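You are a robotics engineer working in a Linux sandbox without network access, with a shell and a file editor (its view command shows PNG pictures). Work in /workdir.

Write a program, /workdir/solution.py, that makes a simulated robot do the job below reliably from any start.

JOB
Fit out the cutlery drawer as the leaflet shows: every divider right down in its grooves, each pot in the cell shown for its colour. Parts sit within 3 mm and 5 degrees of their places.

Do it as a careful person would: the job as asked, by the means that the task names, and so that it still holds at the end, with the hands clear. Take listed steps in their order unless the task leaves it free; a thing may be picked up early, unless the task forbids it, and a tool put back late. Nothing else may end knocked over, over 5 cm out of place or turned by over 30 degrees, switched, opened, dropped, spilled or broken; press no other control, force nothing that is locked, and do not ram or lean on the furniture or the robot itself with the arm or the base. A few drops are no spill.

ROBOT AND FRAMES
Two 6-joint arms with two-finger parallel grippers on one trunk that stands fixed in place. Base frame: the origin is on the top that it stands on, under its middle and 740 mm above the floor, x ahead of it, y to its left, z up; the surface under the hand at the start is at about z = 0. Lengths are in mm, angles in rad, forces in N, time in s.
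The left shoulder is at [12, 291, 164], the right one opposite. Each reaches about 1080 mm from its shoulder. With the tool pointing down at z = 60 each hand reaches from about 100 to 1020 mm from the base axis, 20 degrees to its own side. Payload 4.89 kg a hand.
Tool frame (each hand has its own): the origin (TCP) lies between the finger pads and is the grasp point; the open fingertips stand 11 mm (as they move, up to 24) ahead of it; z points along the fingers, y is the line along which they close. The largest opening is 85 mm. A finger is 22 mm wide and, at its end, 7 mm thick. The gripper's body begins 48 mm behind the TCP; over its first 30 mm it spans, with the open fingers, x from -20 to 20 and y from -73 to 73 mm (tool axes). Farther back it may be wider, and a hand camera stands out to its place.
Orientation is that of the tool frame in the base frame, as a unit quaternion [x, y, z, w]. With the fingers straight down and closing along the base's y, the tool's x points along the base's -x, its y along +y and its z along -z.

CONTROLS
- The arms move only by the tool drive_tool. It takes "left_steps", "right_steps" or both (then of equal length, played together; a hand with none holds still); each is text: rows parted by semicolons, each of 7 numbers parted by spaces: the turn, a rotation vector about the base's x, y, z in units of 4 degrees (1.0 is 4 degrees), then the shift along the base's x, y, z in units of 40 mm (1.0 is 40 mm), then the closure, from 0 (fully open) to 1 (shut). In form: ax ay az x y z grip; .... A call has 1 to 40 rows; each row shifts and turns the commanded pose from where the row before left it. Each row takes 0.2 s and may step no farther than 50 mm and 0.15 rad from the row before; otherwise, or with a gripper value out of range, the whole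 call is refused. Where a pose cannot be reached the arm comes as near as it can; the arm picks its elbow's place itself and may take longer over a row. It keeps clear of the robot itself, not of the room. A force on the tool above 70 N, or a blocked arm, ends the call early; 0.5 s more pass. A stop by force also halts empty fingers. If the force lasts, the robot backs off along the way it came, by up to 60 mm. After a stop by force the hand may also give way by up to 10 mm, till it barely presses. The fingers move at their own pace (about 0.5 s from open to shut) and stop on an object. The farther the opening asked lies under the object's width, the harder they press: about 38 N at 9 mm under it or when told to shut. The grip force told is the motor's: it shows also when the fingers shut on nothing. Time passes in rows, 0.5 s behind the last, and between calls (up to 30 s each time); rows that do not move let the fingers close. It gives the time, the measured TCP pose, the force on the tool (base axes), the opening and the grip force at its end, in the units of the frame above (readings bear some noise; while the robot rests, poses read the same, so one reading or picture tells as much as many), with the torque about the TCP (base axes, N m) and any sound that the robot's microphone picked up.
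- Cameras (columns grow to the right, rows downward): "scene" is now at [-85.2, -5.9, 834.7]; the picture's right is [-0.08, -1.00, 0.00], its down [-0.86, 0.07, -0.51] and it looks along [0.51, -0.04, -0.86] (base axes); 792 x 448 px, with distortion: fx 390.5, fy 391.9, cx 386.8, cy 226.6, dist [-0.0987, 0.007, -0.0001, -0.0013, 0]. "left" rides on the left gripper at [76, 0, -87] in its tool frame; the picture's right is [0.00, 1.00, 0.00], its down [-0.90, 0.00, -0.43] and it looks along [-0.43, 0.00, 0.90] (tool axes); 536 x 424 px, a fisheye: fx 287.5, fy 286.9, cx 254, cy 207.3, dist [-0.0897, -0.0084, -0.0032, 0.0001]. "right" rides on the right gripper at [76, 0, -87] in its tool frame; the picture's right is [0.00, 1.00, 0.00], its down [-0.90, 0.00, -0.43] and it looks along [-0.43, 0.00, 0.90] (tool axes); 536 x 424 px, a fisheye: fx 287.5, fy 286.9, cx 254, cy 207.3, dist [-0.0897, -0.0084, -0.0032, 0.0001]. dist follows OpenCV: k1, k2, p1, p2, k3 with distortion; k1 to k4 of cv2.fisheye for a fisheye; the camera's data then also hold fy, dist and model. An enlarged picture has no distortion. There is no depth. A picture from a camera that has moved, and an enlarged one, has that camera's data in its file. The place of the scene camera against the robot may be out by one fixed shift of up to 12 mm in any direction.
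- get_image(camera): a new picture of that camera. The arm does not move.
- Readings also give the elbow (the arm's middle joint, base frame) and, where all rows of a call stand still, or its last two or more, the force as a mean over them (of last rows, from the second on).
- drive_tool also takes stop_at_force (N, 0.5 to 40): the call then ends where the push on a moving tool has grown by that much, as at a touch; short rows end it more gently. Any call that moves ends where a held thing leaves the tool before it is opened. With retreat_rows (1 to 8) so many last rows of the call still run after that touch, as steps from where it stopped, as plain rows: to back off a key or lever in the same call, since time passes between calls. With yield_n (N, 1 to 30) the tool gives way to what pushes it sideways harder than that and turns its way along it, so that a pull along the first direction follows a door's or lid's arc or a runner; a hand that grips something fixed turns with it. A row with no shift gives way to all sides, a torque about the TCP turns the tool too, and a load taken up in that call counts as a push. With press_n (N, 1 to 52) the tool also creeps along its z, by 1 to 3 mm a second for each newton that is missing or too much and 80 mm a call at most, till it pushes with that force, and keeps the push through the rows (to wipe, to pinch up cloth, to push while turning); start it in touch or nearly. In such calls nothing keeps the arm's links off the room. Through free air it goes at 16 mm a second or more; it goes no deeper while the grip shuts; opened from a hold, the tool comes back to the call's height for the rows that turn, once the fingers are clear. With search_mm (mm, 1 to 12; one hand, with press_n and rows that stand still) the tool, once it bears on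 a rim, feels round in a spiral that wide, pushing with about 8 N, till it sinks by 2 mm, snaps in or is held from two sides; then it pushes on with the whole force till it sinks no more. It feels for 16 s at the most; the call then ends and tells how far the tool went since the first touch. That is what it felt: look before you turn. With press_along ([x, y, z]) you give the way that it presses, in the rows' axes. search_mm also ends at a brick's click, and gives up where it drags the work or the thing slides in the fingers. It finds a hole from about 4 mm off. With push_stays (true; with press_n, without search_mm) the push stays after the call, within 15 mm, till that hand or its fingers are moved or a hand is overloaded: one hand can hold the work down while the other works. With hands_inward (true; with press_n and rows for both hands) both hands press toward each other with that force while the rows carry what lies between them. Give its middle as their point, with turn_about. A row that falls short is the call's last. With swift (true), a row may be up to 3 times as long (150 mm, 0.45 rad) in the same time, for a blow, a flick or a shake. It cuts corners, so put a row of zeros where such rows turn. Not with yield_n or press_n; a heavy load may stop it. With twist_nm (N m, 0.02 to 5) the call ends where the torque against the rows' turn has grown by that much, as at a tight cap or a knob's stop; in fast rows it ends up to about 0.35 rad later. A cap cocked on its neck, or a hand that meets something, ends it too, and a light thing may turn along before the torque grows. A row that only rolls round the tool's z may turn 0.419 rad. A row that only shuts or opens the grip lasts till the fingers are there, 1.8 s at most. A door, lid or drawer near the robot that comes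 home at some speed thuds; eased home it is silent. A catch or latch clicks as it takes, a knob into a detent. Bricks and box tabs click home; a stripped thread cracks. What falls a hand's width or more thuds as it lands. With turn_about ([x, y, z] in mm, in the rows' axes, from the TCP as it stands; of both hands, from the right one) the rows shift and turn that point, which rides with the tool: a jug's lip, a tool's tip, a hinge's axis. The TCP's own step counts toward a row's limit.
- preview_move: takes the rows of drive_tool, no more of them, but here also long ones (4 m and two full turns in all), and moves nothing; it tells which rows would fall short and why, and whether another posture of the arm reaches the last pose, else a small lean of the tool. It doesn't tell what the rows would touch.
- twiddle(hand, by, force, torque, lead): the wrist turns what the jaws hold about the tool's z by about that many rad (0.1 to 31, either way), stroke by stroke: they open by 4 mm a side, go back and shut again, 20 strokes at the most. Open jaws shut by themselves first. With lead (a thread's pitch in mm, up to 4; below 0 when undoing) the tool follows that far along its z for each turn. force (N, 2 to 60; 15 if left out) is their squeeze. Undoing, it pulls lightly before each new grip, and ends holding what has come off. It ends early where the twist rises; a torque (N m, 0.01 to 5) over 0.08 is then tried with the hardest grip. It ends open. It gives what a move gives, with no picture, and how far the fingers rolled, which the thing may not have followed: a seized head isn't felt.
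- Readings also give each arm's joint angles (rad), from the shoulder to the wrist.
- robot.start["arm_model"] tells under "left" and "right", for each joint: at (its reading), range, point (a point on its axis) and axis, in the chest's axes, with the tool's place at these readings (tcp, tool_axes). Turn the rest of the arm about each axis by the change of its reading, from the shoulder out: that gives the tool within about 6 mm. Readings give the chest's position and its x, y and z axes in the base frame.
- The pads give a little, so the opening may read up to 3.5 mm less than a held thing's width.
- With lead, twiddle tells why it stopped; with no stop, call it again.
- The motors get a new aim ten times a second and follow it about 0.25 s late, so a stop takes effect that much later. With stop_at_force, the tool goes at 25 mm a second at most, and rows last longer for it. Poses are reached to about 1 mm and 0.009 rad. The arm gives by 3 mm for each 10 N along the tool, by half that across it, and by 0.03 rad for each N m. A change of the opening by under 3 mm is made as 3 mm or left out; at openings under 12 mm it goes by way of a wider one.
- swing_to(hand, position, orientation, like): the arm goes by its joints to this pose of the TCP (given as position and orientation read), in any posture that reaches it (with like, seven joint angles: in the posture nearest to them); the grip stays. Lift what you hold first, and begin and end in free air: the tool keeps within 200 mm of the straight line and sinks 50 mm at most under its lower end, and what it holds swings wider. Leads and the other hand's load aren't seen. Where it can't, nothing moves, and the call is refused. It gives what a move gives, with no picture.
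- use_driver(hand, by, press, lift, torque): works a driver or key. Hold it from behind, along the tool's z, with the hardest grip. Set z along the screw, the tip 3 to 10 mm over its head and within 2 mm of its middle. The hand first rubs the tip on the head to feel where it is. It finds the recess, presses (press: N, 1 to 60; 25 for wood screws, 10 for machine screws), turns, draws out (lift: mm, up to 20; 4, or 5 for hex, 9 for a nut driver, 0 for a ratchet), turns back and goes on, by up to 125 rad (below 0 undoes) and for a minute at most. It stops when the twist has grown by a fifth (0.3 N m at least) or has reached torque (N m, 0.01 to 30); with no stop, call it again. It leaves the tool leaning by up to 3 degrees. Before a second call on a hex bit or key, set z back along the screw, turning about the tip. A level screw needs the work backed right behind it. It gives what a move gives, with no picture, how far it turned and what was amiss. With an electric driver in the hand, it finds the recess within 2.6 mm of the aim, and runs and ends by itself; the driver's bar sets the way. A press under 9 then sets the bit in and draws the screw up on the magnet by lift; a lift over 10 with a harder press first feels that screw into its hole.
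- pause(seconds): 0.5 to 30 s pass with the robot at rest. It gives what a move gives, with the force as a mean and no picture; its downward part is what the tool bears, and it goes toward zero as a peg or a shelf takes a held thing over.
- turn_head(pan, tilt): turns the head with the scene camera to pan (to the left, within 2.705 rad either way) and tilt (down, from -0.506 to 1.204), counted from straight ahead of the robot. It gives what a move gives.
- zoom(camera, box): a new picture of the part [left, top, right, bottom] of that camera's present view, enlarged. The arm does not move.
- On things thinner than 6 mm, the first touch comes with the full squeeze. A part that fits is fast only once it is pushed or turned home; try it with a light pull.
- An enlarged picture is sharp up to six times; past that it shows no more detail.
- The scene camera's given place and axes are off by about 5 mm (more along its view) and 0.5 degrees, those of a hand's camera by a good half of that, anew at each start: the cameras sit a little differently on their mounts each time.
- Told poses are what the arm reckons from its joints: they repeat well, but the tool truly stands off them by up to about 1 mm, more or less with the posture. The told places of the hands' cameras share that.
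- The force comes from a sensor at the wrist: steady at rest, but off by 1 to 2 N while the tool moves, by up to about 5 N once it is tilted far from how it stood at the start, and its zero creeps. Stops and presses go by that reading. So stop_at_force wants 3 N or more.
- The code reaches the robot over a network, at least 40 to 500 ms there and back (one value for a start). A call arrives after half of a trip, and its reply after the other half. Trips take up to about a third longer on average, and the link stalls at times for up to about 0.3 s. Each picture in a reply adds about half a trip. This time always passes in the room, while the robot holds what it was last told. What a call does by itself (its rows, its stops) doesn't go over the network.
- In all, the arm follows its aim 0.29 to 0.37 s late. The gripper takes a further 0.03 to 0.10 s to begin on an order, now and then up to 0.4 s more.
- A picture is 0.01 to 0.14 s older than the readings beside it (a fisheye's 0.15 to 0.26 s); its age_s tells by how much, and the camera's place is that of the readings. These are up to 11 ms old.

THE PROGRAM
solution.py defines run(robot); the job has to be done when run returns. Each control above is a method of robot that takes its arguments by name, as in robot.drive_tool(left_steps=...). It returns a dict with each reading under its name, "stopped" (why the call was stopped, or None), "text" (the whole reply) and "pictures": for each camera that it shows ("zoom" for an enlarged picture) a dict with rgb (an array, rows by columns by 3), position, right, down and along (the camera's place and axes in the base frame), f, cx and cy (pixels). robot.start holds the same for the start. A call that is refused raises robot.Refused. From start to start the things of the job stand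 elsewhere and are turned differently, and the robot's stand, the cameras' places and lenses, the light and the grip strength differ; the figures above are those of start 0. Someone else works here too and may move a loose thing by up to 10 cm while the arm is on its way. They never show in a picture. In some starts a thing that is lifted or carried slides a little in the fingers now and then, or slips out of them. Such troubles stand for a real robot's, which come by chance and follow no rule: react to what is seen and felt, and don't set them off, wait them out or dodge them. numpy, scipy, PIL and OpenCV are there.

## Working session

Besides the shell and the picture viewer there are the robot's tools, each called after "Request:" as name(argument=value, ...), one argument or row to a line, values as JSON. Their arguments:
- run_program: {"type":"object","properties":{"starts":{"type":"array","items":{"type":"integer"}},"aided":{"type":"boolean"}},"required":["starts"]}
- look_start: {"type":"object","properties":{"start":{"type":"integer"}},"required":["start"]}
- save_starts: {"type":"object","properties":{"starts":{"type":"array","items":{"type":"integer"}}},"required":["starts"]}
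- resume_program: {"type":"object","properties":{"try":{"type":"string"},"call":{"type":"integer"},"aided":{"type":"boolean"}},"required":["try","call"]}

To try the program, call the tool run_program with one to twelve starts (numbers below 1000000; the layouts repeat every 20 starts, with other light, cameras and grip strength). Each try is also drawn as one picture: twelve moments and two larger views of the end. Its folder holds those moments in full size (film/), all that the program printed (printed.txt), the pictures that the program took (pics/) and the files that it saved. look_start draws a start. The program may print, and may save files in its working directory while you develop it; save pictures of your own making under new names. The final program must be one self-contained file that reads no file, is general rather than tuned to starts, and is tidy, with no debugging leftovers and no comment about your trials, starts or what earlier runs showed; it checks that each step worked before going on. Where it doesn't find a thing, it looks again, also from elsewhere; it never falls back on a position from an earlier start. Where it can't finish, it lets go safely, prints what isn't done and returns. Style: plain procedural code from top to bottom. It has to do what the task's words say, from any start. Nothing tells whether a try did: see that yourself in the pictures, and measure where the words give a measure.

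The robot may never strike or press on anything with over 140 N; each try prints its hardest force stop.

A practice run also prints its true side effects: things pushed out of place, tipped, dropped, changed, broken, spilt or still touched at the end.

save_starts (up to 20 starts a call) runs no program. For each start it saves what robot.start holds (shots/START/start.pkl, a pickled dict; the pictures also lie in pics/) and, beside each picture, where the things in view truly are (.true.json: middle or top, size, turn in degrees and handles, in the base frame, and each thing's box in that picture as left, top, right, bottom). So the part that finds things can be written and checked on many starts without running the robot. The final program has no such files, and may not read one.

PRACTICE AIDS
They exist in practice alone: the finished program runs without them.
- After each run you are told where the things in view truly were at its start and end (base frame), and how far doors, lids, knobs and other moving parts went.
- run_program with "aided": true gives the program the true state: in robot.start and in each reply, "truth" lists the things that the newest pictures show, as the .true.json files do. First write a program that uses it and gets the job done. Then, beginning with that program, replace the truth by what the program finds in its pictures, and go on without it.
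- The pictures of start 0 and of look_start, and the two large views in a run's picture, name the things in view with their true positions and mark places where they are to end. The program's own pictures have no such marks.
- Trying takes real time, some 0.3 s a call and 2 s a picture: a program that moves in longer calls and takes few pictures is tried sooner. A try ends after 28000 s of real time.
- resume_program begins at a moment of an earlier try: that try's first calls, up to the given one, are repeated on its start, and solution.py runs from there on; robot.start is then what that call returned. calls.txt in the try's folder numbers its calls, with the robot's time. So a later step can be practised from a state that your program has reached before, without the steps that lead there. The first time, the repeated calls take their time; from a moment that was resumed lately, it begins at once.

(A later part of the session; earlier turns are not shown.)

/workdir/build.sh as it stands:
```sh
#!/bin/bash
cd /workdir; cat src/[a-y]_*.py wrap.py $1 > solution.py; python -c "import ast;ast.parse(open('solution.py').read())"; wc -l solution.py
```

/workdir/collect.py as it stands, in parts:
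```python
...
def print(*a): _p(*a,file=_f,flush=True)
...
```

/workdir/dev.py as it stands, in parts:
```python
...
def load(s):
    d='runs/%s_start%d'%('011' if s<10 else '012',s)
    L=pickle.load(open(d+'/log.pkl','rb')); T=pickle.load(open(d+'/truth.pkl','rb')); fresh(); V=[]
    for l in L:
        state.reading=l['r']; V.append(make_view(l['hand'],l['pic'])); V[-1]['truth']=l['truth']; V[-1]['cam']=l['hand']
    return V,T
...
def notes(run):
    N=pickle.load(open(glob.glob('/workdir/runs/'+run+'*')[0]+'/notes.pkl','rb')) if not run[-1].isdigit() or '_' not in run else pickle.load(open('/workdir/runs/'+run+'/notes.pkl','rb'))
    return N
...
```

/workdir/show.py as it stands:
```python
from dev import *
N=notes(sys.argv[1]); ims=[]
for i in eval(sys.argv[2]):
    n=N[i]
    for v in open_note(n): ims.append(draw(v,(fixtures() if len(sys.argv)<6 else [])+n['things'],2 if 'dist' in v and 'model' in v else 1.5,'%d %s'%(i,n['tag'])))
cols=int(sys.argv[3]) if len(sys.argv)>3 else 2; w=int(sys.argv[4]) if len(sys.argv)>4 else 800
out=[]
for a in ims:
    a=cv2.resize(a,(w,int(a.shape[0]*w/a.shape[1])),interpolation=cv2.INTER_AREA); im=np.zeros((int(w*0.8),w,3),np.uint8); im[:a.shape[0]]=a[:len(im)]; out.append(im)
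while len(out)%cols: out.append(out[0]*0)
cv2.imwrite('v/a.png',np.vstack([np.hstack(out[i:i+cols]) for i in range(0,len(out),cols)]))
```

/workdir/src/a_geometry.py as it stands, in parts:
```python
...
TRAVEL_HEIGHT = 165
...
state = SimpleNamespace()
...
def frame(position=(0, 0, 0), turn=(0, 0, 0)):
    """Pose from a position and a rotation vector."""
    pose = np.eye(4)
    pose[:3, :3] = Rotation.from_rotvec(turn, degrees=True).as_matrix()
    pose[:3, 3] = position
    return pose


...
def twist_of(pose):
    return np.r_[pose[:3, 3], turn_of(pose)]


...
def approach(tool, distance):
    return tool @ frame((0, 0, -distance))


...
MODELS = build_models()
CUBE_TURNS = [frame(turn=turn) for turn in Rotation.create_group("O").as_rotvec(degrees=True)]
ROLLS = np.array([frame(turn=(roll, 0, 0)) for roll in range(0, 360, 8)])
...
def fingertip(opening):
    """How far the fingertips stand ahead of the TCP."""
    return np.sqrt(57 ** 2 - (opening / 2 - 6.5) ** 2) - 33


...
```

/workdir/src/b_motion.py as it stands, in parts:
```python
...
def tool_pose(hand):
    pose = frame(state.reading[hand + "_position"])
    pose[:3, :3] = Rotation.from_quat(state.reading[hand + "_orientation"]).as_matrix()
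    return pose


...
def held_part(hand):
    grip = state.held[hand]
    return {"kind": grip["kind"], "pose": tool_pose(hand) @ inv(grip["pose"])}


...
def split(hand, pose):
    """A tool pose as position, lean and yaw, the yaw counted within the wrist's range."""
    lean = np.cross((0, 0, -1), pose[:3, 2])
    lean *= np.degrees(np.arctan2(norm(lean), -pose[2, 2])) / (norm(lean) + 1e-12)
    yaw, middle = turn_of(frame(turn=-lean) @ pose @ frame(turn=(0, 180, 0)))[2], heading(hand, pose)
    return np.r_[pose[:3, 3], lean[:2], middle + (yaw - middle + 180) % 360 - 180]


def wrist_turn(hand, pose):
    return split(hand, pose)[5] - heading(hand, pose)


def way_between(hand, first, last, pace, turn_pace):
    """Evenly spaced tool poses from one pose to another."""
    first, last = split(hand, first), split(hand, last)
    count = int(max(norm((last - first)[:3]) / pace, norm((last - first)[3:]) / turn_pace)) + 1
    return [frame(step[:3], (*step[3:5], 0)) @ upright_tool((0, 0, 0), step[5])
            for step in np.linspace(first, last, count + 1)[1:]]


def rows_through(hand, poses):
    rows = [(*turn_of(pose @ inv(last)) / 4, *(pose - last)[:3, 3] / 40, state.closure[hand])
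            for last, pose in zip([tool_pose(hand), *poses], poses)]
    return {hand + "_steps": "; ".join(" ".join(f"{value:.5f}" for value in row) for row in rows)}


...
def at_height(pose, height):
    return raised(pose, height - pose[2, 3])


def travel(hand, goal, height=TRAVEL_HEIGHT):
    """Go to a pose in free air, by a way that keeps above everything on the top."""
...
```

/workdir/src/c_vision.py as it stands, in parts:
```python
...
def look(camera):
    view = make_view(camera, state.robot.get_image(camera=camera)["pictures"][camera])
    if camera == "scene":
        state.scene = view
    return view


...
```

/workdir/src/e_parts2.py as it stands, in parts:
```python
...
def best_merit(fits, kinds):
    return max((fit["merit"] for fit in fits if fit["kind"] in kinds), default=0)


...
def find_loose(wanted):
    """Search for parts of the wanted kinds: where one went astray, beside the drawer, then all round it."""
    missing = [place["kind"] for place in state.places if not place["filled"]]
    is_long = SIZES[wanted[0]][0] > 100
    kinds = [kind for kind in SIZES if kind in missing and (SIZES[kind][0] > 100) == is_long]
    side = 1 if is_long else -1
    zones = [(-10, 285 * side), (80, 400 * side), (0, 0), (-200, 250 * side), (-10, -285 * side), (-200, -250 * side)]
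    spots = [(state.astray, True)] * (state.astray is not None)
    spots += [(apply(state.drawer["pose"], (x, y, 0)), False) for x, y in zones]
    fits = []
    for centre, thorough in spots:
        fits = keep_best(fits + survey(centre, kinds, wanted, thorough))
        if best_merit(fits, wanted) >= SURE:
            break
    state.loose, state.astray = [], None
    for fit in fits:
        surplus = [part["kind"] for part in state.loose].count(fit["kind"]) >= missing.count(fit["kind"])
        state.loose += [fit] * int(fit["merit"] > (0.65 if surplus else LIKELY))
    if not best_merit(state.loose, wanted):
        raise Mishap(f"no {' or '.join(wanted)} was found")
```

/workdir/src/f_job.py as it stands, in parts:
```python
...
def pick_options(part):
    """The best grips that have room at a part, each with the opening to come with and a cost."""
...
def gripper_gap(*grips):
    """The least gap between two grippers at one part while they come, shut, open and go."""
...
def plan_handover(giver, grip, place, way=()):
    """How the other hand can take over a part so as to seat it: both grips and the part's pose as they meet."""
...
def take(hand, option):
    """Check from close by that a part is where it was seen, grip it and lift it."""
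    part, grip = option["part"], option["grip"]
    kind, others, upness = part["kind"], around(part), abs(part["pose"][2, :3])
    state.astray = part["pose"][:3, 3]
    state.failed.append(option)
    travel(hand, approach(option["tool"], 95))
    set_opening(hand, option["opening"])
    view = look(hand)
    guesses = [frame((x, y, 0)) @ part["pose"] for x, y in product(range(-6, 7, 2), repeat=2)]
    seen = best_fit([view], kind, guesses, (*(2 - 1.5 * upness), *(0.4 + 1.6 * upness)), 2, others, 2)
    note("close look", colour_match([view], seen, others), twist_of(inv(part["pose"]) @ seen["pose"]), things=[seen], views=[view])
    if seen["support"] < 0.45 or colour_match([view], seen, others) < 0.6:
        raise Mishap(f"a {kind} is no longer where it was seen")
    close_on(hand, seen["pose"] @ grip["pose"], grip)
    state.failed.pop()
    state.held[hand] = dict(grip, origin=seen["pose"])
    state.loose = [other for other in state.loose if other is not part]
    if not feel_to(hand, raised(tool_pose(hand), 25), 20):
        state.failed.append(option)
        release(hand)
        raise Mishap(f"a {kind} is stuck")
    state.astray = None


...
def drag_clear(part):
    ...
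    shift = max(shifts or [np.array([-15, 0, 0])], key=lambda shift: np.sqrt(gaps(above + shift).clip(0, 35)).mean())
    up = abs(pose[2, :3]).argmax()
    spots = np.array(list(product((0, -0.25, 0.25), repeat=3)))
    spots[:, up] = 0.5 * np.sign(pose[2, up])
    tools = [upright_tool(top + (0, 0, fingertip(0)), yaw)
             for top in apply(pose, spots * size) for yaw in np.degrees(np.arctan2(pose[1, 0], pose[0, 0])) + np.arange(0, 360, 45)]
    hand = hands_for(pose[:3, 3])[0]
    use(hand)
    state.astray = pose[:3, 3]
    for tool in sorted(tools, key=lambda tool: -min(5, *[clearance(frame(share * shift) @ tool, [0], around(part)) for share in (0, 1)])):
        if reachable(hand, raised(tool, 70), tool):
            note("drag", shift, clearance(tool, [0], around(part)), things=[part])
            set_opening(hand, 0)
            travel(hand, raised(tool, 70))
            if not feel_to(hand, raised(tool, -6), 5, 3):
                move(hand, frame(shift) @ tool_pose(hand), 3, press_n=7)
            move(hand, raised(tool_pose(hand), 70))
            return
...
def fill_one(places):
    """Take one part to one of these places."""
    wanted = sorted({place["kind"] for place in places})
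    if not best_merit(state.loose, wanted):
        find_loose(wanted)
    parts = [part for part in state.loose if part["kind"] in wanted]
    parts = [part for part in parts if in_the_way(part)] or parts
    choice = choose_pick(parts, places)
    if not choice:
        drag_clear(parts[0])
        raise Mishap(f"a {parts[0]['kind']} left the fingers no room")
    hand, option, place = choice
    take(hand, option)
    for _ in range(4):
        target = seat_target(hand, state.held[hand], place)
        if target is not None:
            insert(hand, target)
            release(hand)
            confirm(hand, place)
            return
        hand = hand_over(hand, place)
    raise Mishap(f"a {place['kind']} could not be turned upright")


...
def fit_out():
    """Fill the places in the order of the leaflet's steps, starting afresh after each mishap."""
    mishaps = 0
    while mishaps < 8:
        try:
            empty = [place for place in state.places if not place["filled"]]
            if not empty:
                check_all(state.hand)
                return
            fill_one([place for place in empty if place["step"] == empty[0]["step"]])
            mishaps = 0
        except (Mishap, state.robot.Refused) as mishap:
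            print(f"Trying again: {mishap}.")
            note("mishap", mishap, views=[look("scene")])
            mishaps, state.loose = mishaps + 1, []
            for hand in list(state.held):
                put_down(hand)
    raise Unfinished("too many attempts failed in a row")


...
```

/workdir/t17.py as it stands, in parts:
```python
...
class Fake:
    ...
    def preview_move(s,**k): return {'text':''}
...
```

View /workdir/v/a.png

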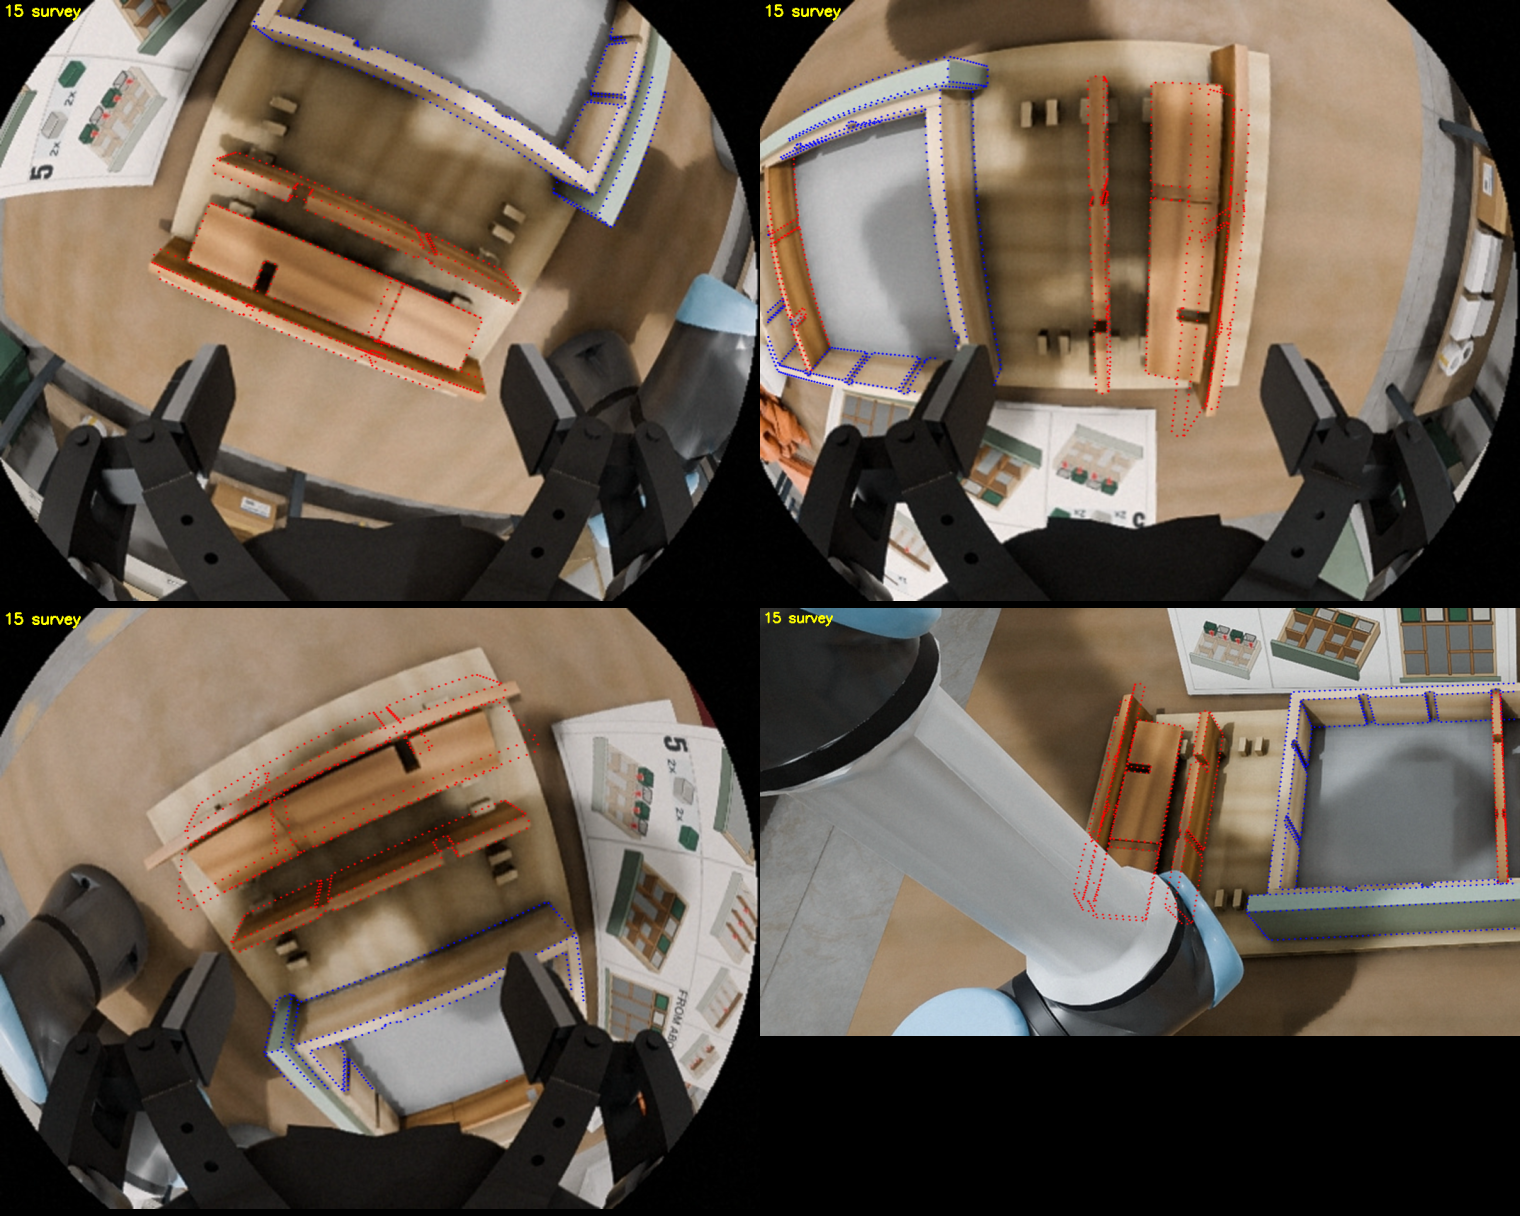

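```bash
cd /workdir; python - <<'E'
def sub(path, old, new):
    s=open(path).read(); assert s.count(old)==1,(path,old,s.count(old)); open(path,'w').write(s.replace(old,new))
F='src/f_job.py'
sub('src/a_geometry.py','for turn in Rotation.create_group("O").as_rotvec(degrees=True)]','for turn in sorted(Rotation.create_group("O").as_rotvec(degrees=True), key=norm)]')
sub('src/e_parts2.py','''    fits = []
    for centre, thorough in spots:''','''    fits = state.loose
    for centre, thorough in spots:''')
sub(F,'''    state.failed.append(option)
    travel(''','''    state.failed.append(option)
    state.loose = [other for other in state.loose if other is not part]
    travel(''')
sub(F,'''    state.held[hand] = dict(grip, origin=seen["pose"])
    state.loose = [other for other in state.loose if other is not part]
''','''    state.held[hand] = dict(grip, origin=seen["pose"])
''')
sub(F,'''    state.astray = pose[:3, 3]
    for tool in sorted(''','''    state.astray, state.loose = pose[:3, 3], [other for other in state.loose if other is not part]
    for tool in sorted(''')
sub(F,'''    if not best_merit(state.loose, wanted):
        find_loose''','''    if state.astray is not None or not best_merit(state.loose, wanted):
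        find_loose''')
sub(F,'mishaps, state.loose = mishaps + 1, []','mishaps += 1')
E
cat > x_res.py <<'E'


# ======== dev: resume ========
def resume(robot, path):
    vars(state).update(pickle.load(open(path, "rb")), robot=robot)
    state.reading = robot.pause(seconds=0.5)
    look("scene")
E
cat > x_t.py <<'E'
def _run(robot):
    resume(robot, "/workdir/runs/023_start2/state0235.pkl")
    _prev = robot.r.preview_move
    part = state.loose[0]; place = [p for p in state.places if not p["filled"]][0]
    options = sorted(pick_options(part), key=lambda o: o["cost"])
    for o in options[:8]:
        tool = o["tool"]; hand = "left"
        poses = (approach(tool, 95), tool, at_height(tool, TRAVEL_HEIGHT))
        way = [tool_pose(hand)]
        for pose in poses: way += way_between(hand, way[-1], pose, 200, 60)
        print(split(hand, tool_pose(hand)).round(), split(hand, tool).round(), round(wrist_turn(hand, tool)), _prev(**rows_through(hand, way[1:]))["text"][:330])
        plan = plan_handover(hand, o["grip"], place)
        print("   plan", plan and [split(h, plan[2] @ g["pose"]).round() for h, g in zip(("left", "right"), plan)])
E
cat x_res.py x_t.py > x_all.py; ./build.sh x_all.py
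```

```text
1538 solution.py
```

Request:
resume_program(
  try="023_start2",
  call=139,
  aided=true,
)

```text
start 2: the program ran to its end; ended at 320 s after 10 calls; force stops 0; side effects: none; picture: runs/024_start2/film.png
truly, at the start (base frame, mm): lengthwise divider middle [370.0, 305.0, 37.0], turned -90.0 degrees; lengthwise divider middle [370.0, 350.0, 37.0], turned -90.0 degrees; lengthwise divider middle [370.0, 395.0, 37.0], turned -90.0 degrees; cross divider middle [370.0, 440.0, 37.0], turned 0.0 degrees; short divider middle [260.0, -165.0, 37.0], turned -90.0 degrees; short divider middle [305.0, -165.0, 37.0], turned -90.0 degrees; short divider middle [350.0, -165.0, 37.0], turned -90.0 degrees; green pot middle [410.0, -165.0, 39.0], turned -90.0 degrees; white pot middle [545.0, -188.0, 35.0], turned 0.0 degrees; green pot middle [440.0, -359.0, 27.0], turned -120.0 degrees; white pot middle [410.0, -265.0, 39.0], turned -90.0 degrees; cutlery drawer leaflet middle [654.0, 188.0, 133.0], turned -92.0 degrees; drawer box middle [366.0, 85.0, 52.0], turned -90.0 degrees; orange t-shirt middle [672.0, -334.0, 44.0], its own corners (two of the hem, then the upper outer ends) [[680.0, -427.0, 3.0], [654.0, -323.0, 2.0], [801.0, -414.0, 12.0], [613.0, -402.0, 1.0]], the middle of its top edge [704.0, -223.0, 5.0], 12% lying open; drawer parts board middle [370.0, 85.0, 13.0], turned -90.0 degrees
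truly, at the end (base frame, mm): lengthwise divider middle [375.0, 7.0, 45.0], turned -90.0 degrees; lengthwise divider middle [375.0, 85.0, 45.0], turned -90.0 degrees; lengthwise divider middle [372.0, 412.0, 35.0], turned -90.0 degrees; cross divider middle [370.0, 442.0, 37.0], turned 0.0 degrees; short divider middle [260.0, -165.0, 37.0], turned -90.0 degrees; short divider middle [305.0, -165.0, 37.0], turned -90.0 degrees; short divider middle [350.0, -165.0, 37.0], turned -90.0 degrees; green pot middle [410.0, -165.0, 39.0], turned -90.0 degrees; white pot middle [546.0, -188.0, 35.0], turned 0.0 degrees; green pot middle [440.0, -359.0, 27.0], turned -120.0 degrees; white pot middle [410.0, -265.0, 39.0], turned -90.0 degrees; drawer box middle [366.0, 85.0, 52.0], turned -90.0 degrees; drawer parts board middle [370.0, 85.0, 13.0], turned -90.0 degrees; cutlery drawer leaflet middle [654.0, 188.0, 133.0], turned -92.0 degrees
[376.  85. 190.   0.  -0.   0.] [372. 407.  51.  20.   0. 180.] 172 left hand would fall short: row 4 (row 4: joint 6 at its end (1 is at the shoulder); short by 5.0 mm and 0.07 rad; another posture of the arm reaches the last pose)
   plan None
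[376.  85. 190.   0.  -0.   0.] [372. 407.  51.  20.   0.   0.] -8 every row is in reach
   plan None
[376.  85. 190.   0.  -0.   0.] [367. 407.  50.  19. -15.  -2.] -14 every row is in reach
   plan None
[376.  85. 190.   0.  -0.   0.] [367. 407.  50.  19. -15. 178.] 166 every row is in reach
   plan None
[376.  85. 190.   0.  -0.   0.] [377. 407.  50.  19.  16.   3.] -5 every row is in reach
   plan None
[376.  85. 190.   0.  -0.   0.] [377. 407.  50.  19.  16. 183.] 175 left hand would fall short: row 10, 11 (row 10: joint 6 at its end (1 is at the shoulder); short by 1.0 mm and 0.052 rad; no clear posture reaches the last pose from here; it does with the tool turned by [0.244, 0.017, -0.07] rad about the base axes)
   plan None
[376.  85. 190.   0.  -0.   0.] [378. 407.  50.  19. -15.  -2.] -13 every row is in reach
   plan None
[376.  85. 190.   0.  -0.   0.] [378. 407.  50.  19. -15. 178.] 167 every row is in reach
   plan None
end t=316 calls 2 cpu 4 placed 2
```

```bash
cd /workdir; grep -n -B7 "cannot be passed" runs/023_start0/log.txt | cut -c1-200 | head -20; grep "   !" runs/023_start[013]/log.txt | cut -c1-260 | head; python summ.py 023_start3
```

```text
140-      cross  [ 582.7 -165.6   37.1] yaw 92.3 tilt 0.0 support 0.32 merit 0.32 err [ 130.7 -241.6  -41.9] true yaw 80.0 tilt 90
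141-[62] grip t=1122 call 509 cpu 408: 6.5 left 50.000000000000036 68.00000000000003 [-24.08 -17.41   0.   -90.    -0.     0.  ]
142-      cross  [452.4  76.5  78.4] yaw -99.9 tilt 90.3 support 0.81 merit 0.81 err [ 0.4  0.5 -0.6] true yaw 80.0 tilt 90
143-[63] close look t=1156 call 512 cpu 408: 0.906054981254662 [ 0.04 -0.03  0.02 -0.04  0.02  0.04]
144-      cross  [452.4  76.4  78.4] yaw -100.0 tilt 90.4 support 0.81 err [ 0.4  0.4 -0.6] true yaw 80.0 tilt 90
145-[64] meeting t=1179 call 527 cpu 409: [   0.49    0.55   -0.11    0.42    0.98 -179.93] [ 24.08 -17.41   0.     0.   127.28 127.28] [ -30.      0.     18.98 -180.      0.      0.  ]
146-      cross  [424.9 -15.4 219.4] yaw 0.2 tilt 45.8 support 0.80 err [-0.1 -0.4  0.4] true yaw 0.0 tilt 46
147:[65] mishap t=1186 call 542 cpu 409: a cross divider cannot be passed to the other hand
--
164-      cross  [527.2  32.8  36.5] yaw 89.1 tilt 0.0 support 0.35 merit 0.35 err [ 74.2 -43.2 -42.5] true yaw 80.0 tilt 90
165-[69] grip t=1339 call 591 cpu 508: 6.5 left 50.000000000000036 68.00000000000003 [-24.08 -17.41   0.   -90.    -0.     0.  ]
166-      cross  [453.1  75.9  78.4] yaw -99.8 tilt 90.5 support 0.81 merit 0.81 err [ 0.1 -0.1 -0.6] true yaw 80.0 tilt 90
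167-[70] close look t=1372 call 594 cpu 508: 0.90736860629792 [-0.28  0.15  0.06 -0.02 -0.02  0.12]
168-      cross  [453.2  76.2  78.3] yaw -99.7 tilt 90.5 support 0.80 err [ 0.2  0.2 -0.7] true yaw 80.0 tilt 90
169-[71] meeting t=1395 call 609 cpu 509: [  1.21   0.35  -0.21   0.22  -0.62 179.49] [ 24.08 -17.41   0.     0.   127.28 127.28] [ -30.      0.     18.98 -180.      0.      0.  ]
170-      cross  [424.2 -15.2 219.3] yaw -0.5 tilt 46.1 support 0.81 err [ 0.2 -0.2  0.3] true yaw 0.0 tilt 46
171:[72] mishap t=1402 call 624 cpu 510: a cross divider cannot be passed to the other hand
--
187-      cross  [ 578.  -165.8   37.2] yaw 90.2 tilt 0.1 support 0.31 merit 0.31 err [ 125.  -241.8  -41.8] true yaw 81.0 tilt 90
188-[76] grip t=1549 call 673 cpu 598: 6.5 left 50.000000000000036 68.00000000000003 [-24.08 -17.41   0.   -90.    -0.     0.  ]
runs/023_start3/log.txt:   ! 225 465.7 right [261.7, -175.5, 165.3] 22.1  ['heard: thud']
023_start3 low 115:14.4 | min close 0.60 held 0.56 slid 35:cross[0, 0, -5, 0, -5, 0] 48:short[-4, 0, 0, 0, 0, 0]
    [22] mishap t=242 call 127 cpu 49: DROPPED lengthwise divider at [322. 191. 146.]
    [32] grip t=372 call 177 cpu 107: 2.2 left 10 28 [-30.     0.   -18.98   0.     0.     0.  ]
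       ! 225 465.7 right [261.7, -175.5, 165.3] 22.1  ['heard: thud']
    [43] mishap t=466 call 226 cpu 117: DROPPED short divider at [ 257. -231.  146.]
    [90] mishap t=752 call 404 cpu 155: DROPPED green pot at [421. -76. 138.]
    [105] grip t=951 call 494 cpu 248: 2.0 right 65 83 [ -0.    10.   -24.72   0.     0.    90.  ]
    [107] mishap t=991 call 504 cpu 248: DROPPED green pot at [423. -56. 143.]
    [109] grip t=1014 call 519 cpu 270: 2.0 right 65 83 [ -0.    10.   -24.72   0.     0.    90.  ]
    [128] seated t=1090 call 553 cpu 283: 0.71 0.78 0.98 green pot [ 1.15  1.1   0.09  1.16 -1.1   1.75]
```

```bash
cd /workdir; ls runs/023_start0/state05*; cat > x_t.py <<'E'
def _run(robot):
    resume(robot, "/workdir/runs/023_start0/state0542.pkl")
    N = pickle.load(open("/workdir/runs/023_start0/notes.pkl", "rb"))
    first = N[64]["held"]["left"]; state.held = {"left": first}
    part = held_part("left")["pose"]
    print("A", twist_of(first["pose"]))
    for yaw in (0, 180):
      for lean in (0, 15):
        for x in (-60, -45, -30, -15, 0):
            second = {"kind": "cross divider", "width": 10, "pose": frame((x, 0, -5)) @ frame(turn=(0, 0, yaw)) @ frame(turn=(0, 180 + lean, 0)) @ frame((0, 0, -fingertip(10)))}
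            tool = part @ second["pose"]
            way = [tool_pose("right")]
            for pose in (approach(tool, 110), tool): way += way_between("right", way[-1], pose, 200, 60)
            print(yaw, lean, x, "gap %.0f" % gripper_gap(first, second), round(wrist_turn("right", tool)), robot.preview_move(**rows_through("right", way[1:]))["text"][28:190])
E
cat x_res.py x_t.py > x_all.py; ./build.sh x_all.py
```

```text
runs/023_start0/state0504.pkl
runs/023_start0/state0509.pkl
runs/023_start0/state0542.pkl
runs/023_start0/state0561.pkl
runs/023_start0/state0574.pkl
runs/023_start0/state0587.pkl
runs/023_start0/state0591.pkl
1539 solution.py
```

Request:
resume_program(
  try="023_start0",
  call=527,
  aided=true,
)

```text
start 0: the program ran to its end; ended at 1182 s after 22 calls; force stops 0; side effects: cutlery cross is still touched; picture: runs/025_start0/film.png
truly, at the start (base frame, mm): lengthwise divider middle [370.0, 205.0, 37.0], turned -90.0 degrees; lengthwise divider middle [370.0, 250.0, 37.0], turned -90.0 degrees; lengthwise divider middle [370.0, 295.0, 37.0], turned -90.0 degrees; cross divider middle [370.0, 340.0, 37.0], turned 0.0 degrees; short divider middle [260.0, -265.0, 37.0], turned -90.0 degrees; short divider middle [305.0, -265.0, 37.0], turned -90.0 degrees; short divider middle [350.0, -265.0, 37.0], turned -90.0 degrees; green pot middle [417.0, -282.0, 39.0], turned 99.0 degrees; white pot middle [495.0, -265.0, 39.0], turned -90.0 degrees; green pot middle [468.0, -455.0, 33.0], turned -33.0 degrees; white pot middle [410.0, -365.0, 39.0], turned -90.0 degrees; cutlery drawer leaflet middle [654.0, 116.0, 133.0], turned -91.0 degrees; orange t-shirt middle [672.0, -433.0, 44.0], its own corners (two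 of the hem, then the upper outer ends) [[680.0, -527.0, 3.0], [654.0, -423.0, 2.0], [801.0, -514.0, 12.0], [613.0, -502.0, 1.0]], the middle of its top edge [704.0, -323.0, 5.0], 12% lying open; drawer box middle [366.0, -15.0, 52.0], turned -90.0 degrees; drawer parts board middle [370.0, -15.0, 13.0], turned -90.0 degrees
truly, at the end (base frame, mm): lengthwise divider middle [375.0, -15.0, 45.0], turned -90.0 degrees; lengthwise divider middle [375.0, -92.0, 45.0], turned -90.0 degrees; lengthwise divider middle [375.0, 63.0, 45.0], turned -90.0 degrees; cross divider middle [425.0, -15.0, 219.0], turned 0.0 degrees; short divider middle [260.0, -265.0, 37.0], turned -90.0 degrees; short divider middle [305.0, -265.0, 37.0], turned -90.0 degrees; short divider middle [350.0, -265.0, 37.0], turned -90.0 degrees; green pot middle [417.0, -282.0, 39.0], turned 99.0 degrees; white pot middle [495.0, -265.0, 39.0], turned -90.0 degrees; green pot middle [468.0, -455.0, 33.0], turned -33.0 degrees; white pot middle [410.0, -365.0, 39.0], turned -90.0 degrees; drawer box middle [366.0, -15.0, 52.0], turned -90.0 degrees; drawer parts board middle [370.0, -15.0, 13.0], turned -90.0 degrees; cutlery drawer leaflet middle [654.0, 116.0, 133.0], turned -91.0 degrees
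A [ 24.08 -17.41   0.     0.   127.28 127.28]
0 0 -60 gap 39 168 
0 0 -45 gap 29 168 
0 0 -30 gap 14 167 
0 0 -15 gap -1 167 
0 0 0 gap -15 166 
0 15 -60 gap 18 159 
0 15 -45 gap 8 158 
0 15 -30 gap -7 158 
0 15 -15 gap -18 157 
0 15 0 gap -17 156 
180 0 -60 gap 38 -12 
180 0 -45 gap 29 -12 
180 0 -30 gap 14 -13 
180 0 -15 gap -1 -13 
180 0 0 gap -15 -14 
180 15 -60 gap 42 -4 
180 15 -45 gap 39 -5 
180 15 -30 gap 27 -5 
180 15 -15 gap 12 -6 
180 15 0 gap -3 -6 
end t=1180 calls 22 cpu 1 placed 3
```

```bash
cd /workdir; sed -n '524,543p' runs/023_start0/calls.txt | cut -c1-160 | tr '\n' ';'; cat > x_t.py <<'E'
def _run(robot):
    resume(robot, "/workdir/runs/023_start0/state0542.pkl")
    place = [p for p in state.places if not p["filled"]][0]
    _prev = robot.r.preview_move
    def reach(hand, *poses):
        way = [tool_pose(hand)]
        for pose in poses: way += way_between(hand, way[-1], pose, 200, 60)
        t = _prev(**rows_through(hand, way[1:]))["text"]
        print(hand, split(hand, poses[0]).round(), [round(wrist_turn(hand, p)) for p in poses], t[:200])
        return all(abs(wrist_turn(hand, pose)) < 165 for pose in poses) and "fall short" not in t
    globals()["reachable"] = reach
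    print(twist_of(state.held["left"]["pose"]), state.reading["left_joint angles"])
    print(plan_handover("left", state.held["left"], place) is not None)
E
cat x_res.py x_t.py > x_all.py; ./build.sh x_all.py
```

```text
524 1178.8 s drive_tool;525 1178.8 s get_image;526 1179.0 s get_image;527 1179.1 s zoom;528 1181.5 s drive_tool;529 1186.0 s drive_tool;530 1186.2 s preview_move;531 1186.2 s preview_move;532 1186.3 s preview_move;533 1186.4 s preview_move;534 1186.4 s preview_move;535 1186.5 s preview_move;536 1186.6 s preview_move;537 1186.7 s preview_move;538 1186.7 s preview_move;539 1186.8 s preview_move;540 1186.8 s preview_move;541 1186.9 s preview_move;542 1187.0 s get_image;543 1191.2 s drive_tool;1538 solution.py
```

Request:
resume_program(
  try="023_start0",
  call=530,
  aided=true,
)

```text
start 0: the program ran to its end; ended at 1189 s after 26 calls; force stops 0; side effects: cutlery cross is still touched; picture: runs/026_start0/film.png
truly, at the start (base frame, mm): lengthwise divider middle [370.0, 205.0, 37.0], turned -90.0 degrees; lengthwise divider middle [370.0, 250.0, 37.0], turned -90.0 degrees; lengthwise divider middle [370.0, 295.0, 37.0], turned -90.0 degrees; cross divider middle [370.0, 340.0, 37.0], turned 0.0 degrees; short divider middle [260.0, -265.0, 37.0], turned -90.0 degrees; short divider middle [305.0, -265.0, 37.0], turned -90.0 degrees; short divider middle [350.0, -265.0, 37.0], turned -90.0 degrees; green pot middle [417.0, -282.0, 39.0], turned 99.0 degrees; white pot middle [495.0, -265.0, 39.0], turned -90.0 degrees; green pot middle [468.0, -455.0, 33.0], turned -33.0 degrees; white pot middle [410.0, -365.0, 39.0], turned -90.0 degrees; cutlery drawer leaflet middle [654.0, 116.0, 133.0], turned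 -91.0 degrees; orange t-shirt middle [672.0, -433.0, 44.0], its own corners (two of the hem, then the upper outer ends) [[680.0, -527.0, 3.0], [654.0, -423.0, 2.0], [801.0, -514.0, 12.0], [613.0, -502.0, 1.0]], the middle of its top edge [704.0, -323.0, 5.0], 12% lying open; drawer box middle [366.0, -15.0, 52.0], turned -90.0 degrees; drawer parts board middle [370.0, -15.0, 13.0], turned -90.0 degrees
truly, at the end (base frame, mm): lengthwise divider middle [375.0, -15.0, 45.0], turned -90.0 degrees; lengthwise divider middle [375.0, -92.0, 45.0], turned -90.0 degrees; lengthwise divider middle [375.0, 63.0, 45.0], turned -90.0 degrees; cross divider middle [425.0, -15.0, 219.0], turned 0.0 degrees; short divider middle [260.0, -265.0, 37.0], turned -90.0 degrees; short divider middle [305.0, -265.0, 37.0], turned -90.0 degrees; short divider middle [350.0, -265.0, 37.0], turned -90.0 degrees; green pot middle [417.0, -282.0, 39.0], turned 99.0 degrees; white pot middle [495.0, -265.0, 39.0], turned -90.0 degrees; green pot middle [468.0, -455.0, 33.0], turned -33.0 degrees; white pot middle [410.0, -365.0, 39.0], turned -90.0 degrees; drawer box middle [366.0, -15.0, 52.0], turned -90.0 degrees; drawer parts board middle [370.0, -15.0, 13.0], turned -90.0 degrees; cutlery drawer leaflet middle [654.0, 116.0, 133.0], turned -91.0 degrees; orange t-shirt middle [672.0, -433.0, 44.0], its own corners (two of the hem, then the upper outer ends) [[680.0, -527.0, 3.0], [654.0, -423.0, 2.0], [801.0, -514.0, 12.0], [613.0, -502.0, 1.0]], the middle of its top edge [704.0, -323.0, 5.0], 12% lying open
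nd 0.07 rad; no clear posture reaches the last pose from here; it does with the tool turned b
right [ 427. -106.  316.   45.  -13.  187.] [179, 169, -127, -127] right hand would fall short: row 4, 11 (row 4: joint 6 at its end (1 is at the shoulder); short by 11.0 mm and 0.07 rad; no clear posture reaches the last pose from here; it does with the tool turned 
left [ 399.   -2.  211.  -49.  -36. -201.] [-171] every row is in reach
left [ 399.   -2.  227.  -45.  -10. -186.] [-161] every row is in reach
right [ 434. -106.  316.   45.  -10.    5.] [-2, -13, 53, 53] right hand would fall short: row 7 (row 7: the arm would meet the other arm; short by 68.0 mm and 0.0 rad; no clear posture reaches the last pose from here; it does with the tool turned by [0.192, 0.1
right [ 434. -106.  316.   45.  -10.    5.] [-2, -13, -121, -121] right hand would fall short: row 7 (row 7: the arm would meet the other arm; short by 16.0 mm and 0.0 rad; no clear posture reaches the last pose from here; it does with the tool turned by [0.0, 0.262
left [ 399.   -2.  213.  -48.  -33. -199.] [-170] every row is in reach
left [ 399.   -2.  227.  -45.  -10. -186.] [-161] every row is in reach
right [ 433. -112.  321.   45.  -10.    5.] [-1, -12, 53, 53] right hand would fall short: row 7 (row 7: the arm would meet the other arm; short by 60.0 mm and 0.0 rad; no clear posture reaches the last pose from here; it does with the tool turned by [0.192, 0.1
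right [ 433. -112.  321.   45.  -10.    5.] [-1, -12, -121, -121] right hand would fall short: row 7 (row 7: the arm would meet the other arm; short by 8.0 mm and 0.0 rad; no clear posture reaches the last pose from here; it does with the tool turned by [0.0, 0.262,
left [ 399.   -2.  213.  -48.  -33. -199.] [-170] every row is in reach
left [ 399.   -2.  225.  -45.  -13. -187.] [-162] every row is in reach
right [ 426. -112.  322.   45.  -13. -173.] [-180, 169, 59, 59] right hand would fall short: row 3, 13 (row 3: joint 6 at its end (1 is at the shoulder); short by 9.0 mm and 0.052 rad; no clear posture reaches the last pose from here; it does with the tool turned 
right [ 426. -112.  322.   45.  -13. -173.] [-180, 169, -127, -127] right hand would fall short: row 3, 16 (row 3: joint 6 at its end (1 is at the shoulder); short by 9.0 mm and 0.052 rad; no clear posture reaches the last pose from here; it does with the tool turned 
left [ 399.   -2.  211.  -49.  -36. -201.] [-171] every row is in reach
False
end t=1187 calls 2 cpu 0 placed 3
```

```bash
cd /workdir; python - <<'E'
import json,glob
for s in (0,2,7,45):
    f=glob.glob('shots/%d/pics/*scene*.true.json'%s)[0]
    T=json.load(open(f)); T=T['things'] if isinstance(T,dict) else T
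    for t in T:
        if 'board' in t['name'] or 'box' in t['name']: print({k:v for k,v in t.items() if k!='box'})
E
python show.py 023_start0 "[31]" 2 760 x
```

```text
{'name': 'drawer box', 'centre': [366.0, -15.0, 52.0], 'size': [350.0, 282.0, 80.0], 'yaw': -90.0, 'tilt': 0, 'foot_top_z': [12.0, 92.0]}
{'name': 'drawer parts board', 'centre': [370.0, -15.0, 13.0], 'size': [800.0, 320.0, 26.0], 'yaw': -90.0, 'tilt': 0, 'foot_top_z': [0.0, 26.0]}
{'name': 'drawer box', 'centre': [366.0, 85.0, 52.0], 'size': [350.0, 282.0, 80.0], 'yaw': -90.0, 'tilt': 0, 'foot_top_z': [12.0, 92.0]}
{'name': 'drawer parts board', 'centre': [370.0, 85.0, 13.0], 'size': [800.0, 320.0, 26.0], 'yaw': -90.0, 'tilt': 0, 'foot_top_z': [0.0, 26.0]}
{'name': 'drawer box', 'centre': [316.0, -15.0, 52.0], 'size': [350.0, 282.0, 80.0], 'yaw': -90.0, 'tilt': 0, 'foot_top_z': [12.0, 92.0]}
{'name': 'drawer parts board', 'centre': [320.0, -15.0, 13.0], 'size': [800.0, 320.0, 26.0], 'yaw': -90.0, 'tilt': 0, 'foot_top_z': [0.0, 26.0]}
{'name': 'drawer box', 'centre': [366.0, 35.0, 52.0], 'size': [350.0, 282.0, 80.0], 'yaw': -90.0, 'tilt': 0, 'foot_top_z': [12.0, 92.0]}
{'name': 'drawer parts board', 'centre': [370.0, 35.0, 13.0], 'size': [800.0, 320.0, 26.0], 'yaw': -90.0, 'tilt': 0, 'foot_top_z': [0.0, 26.0]}
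```

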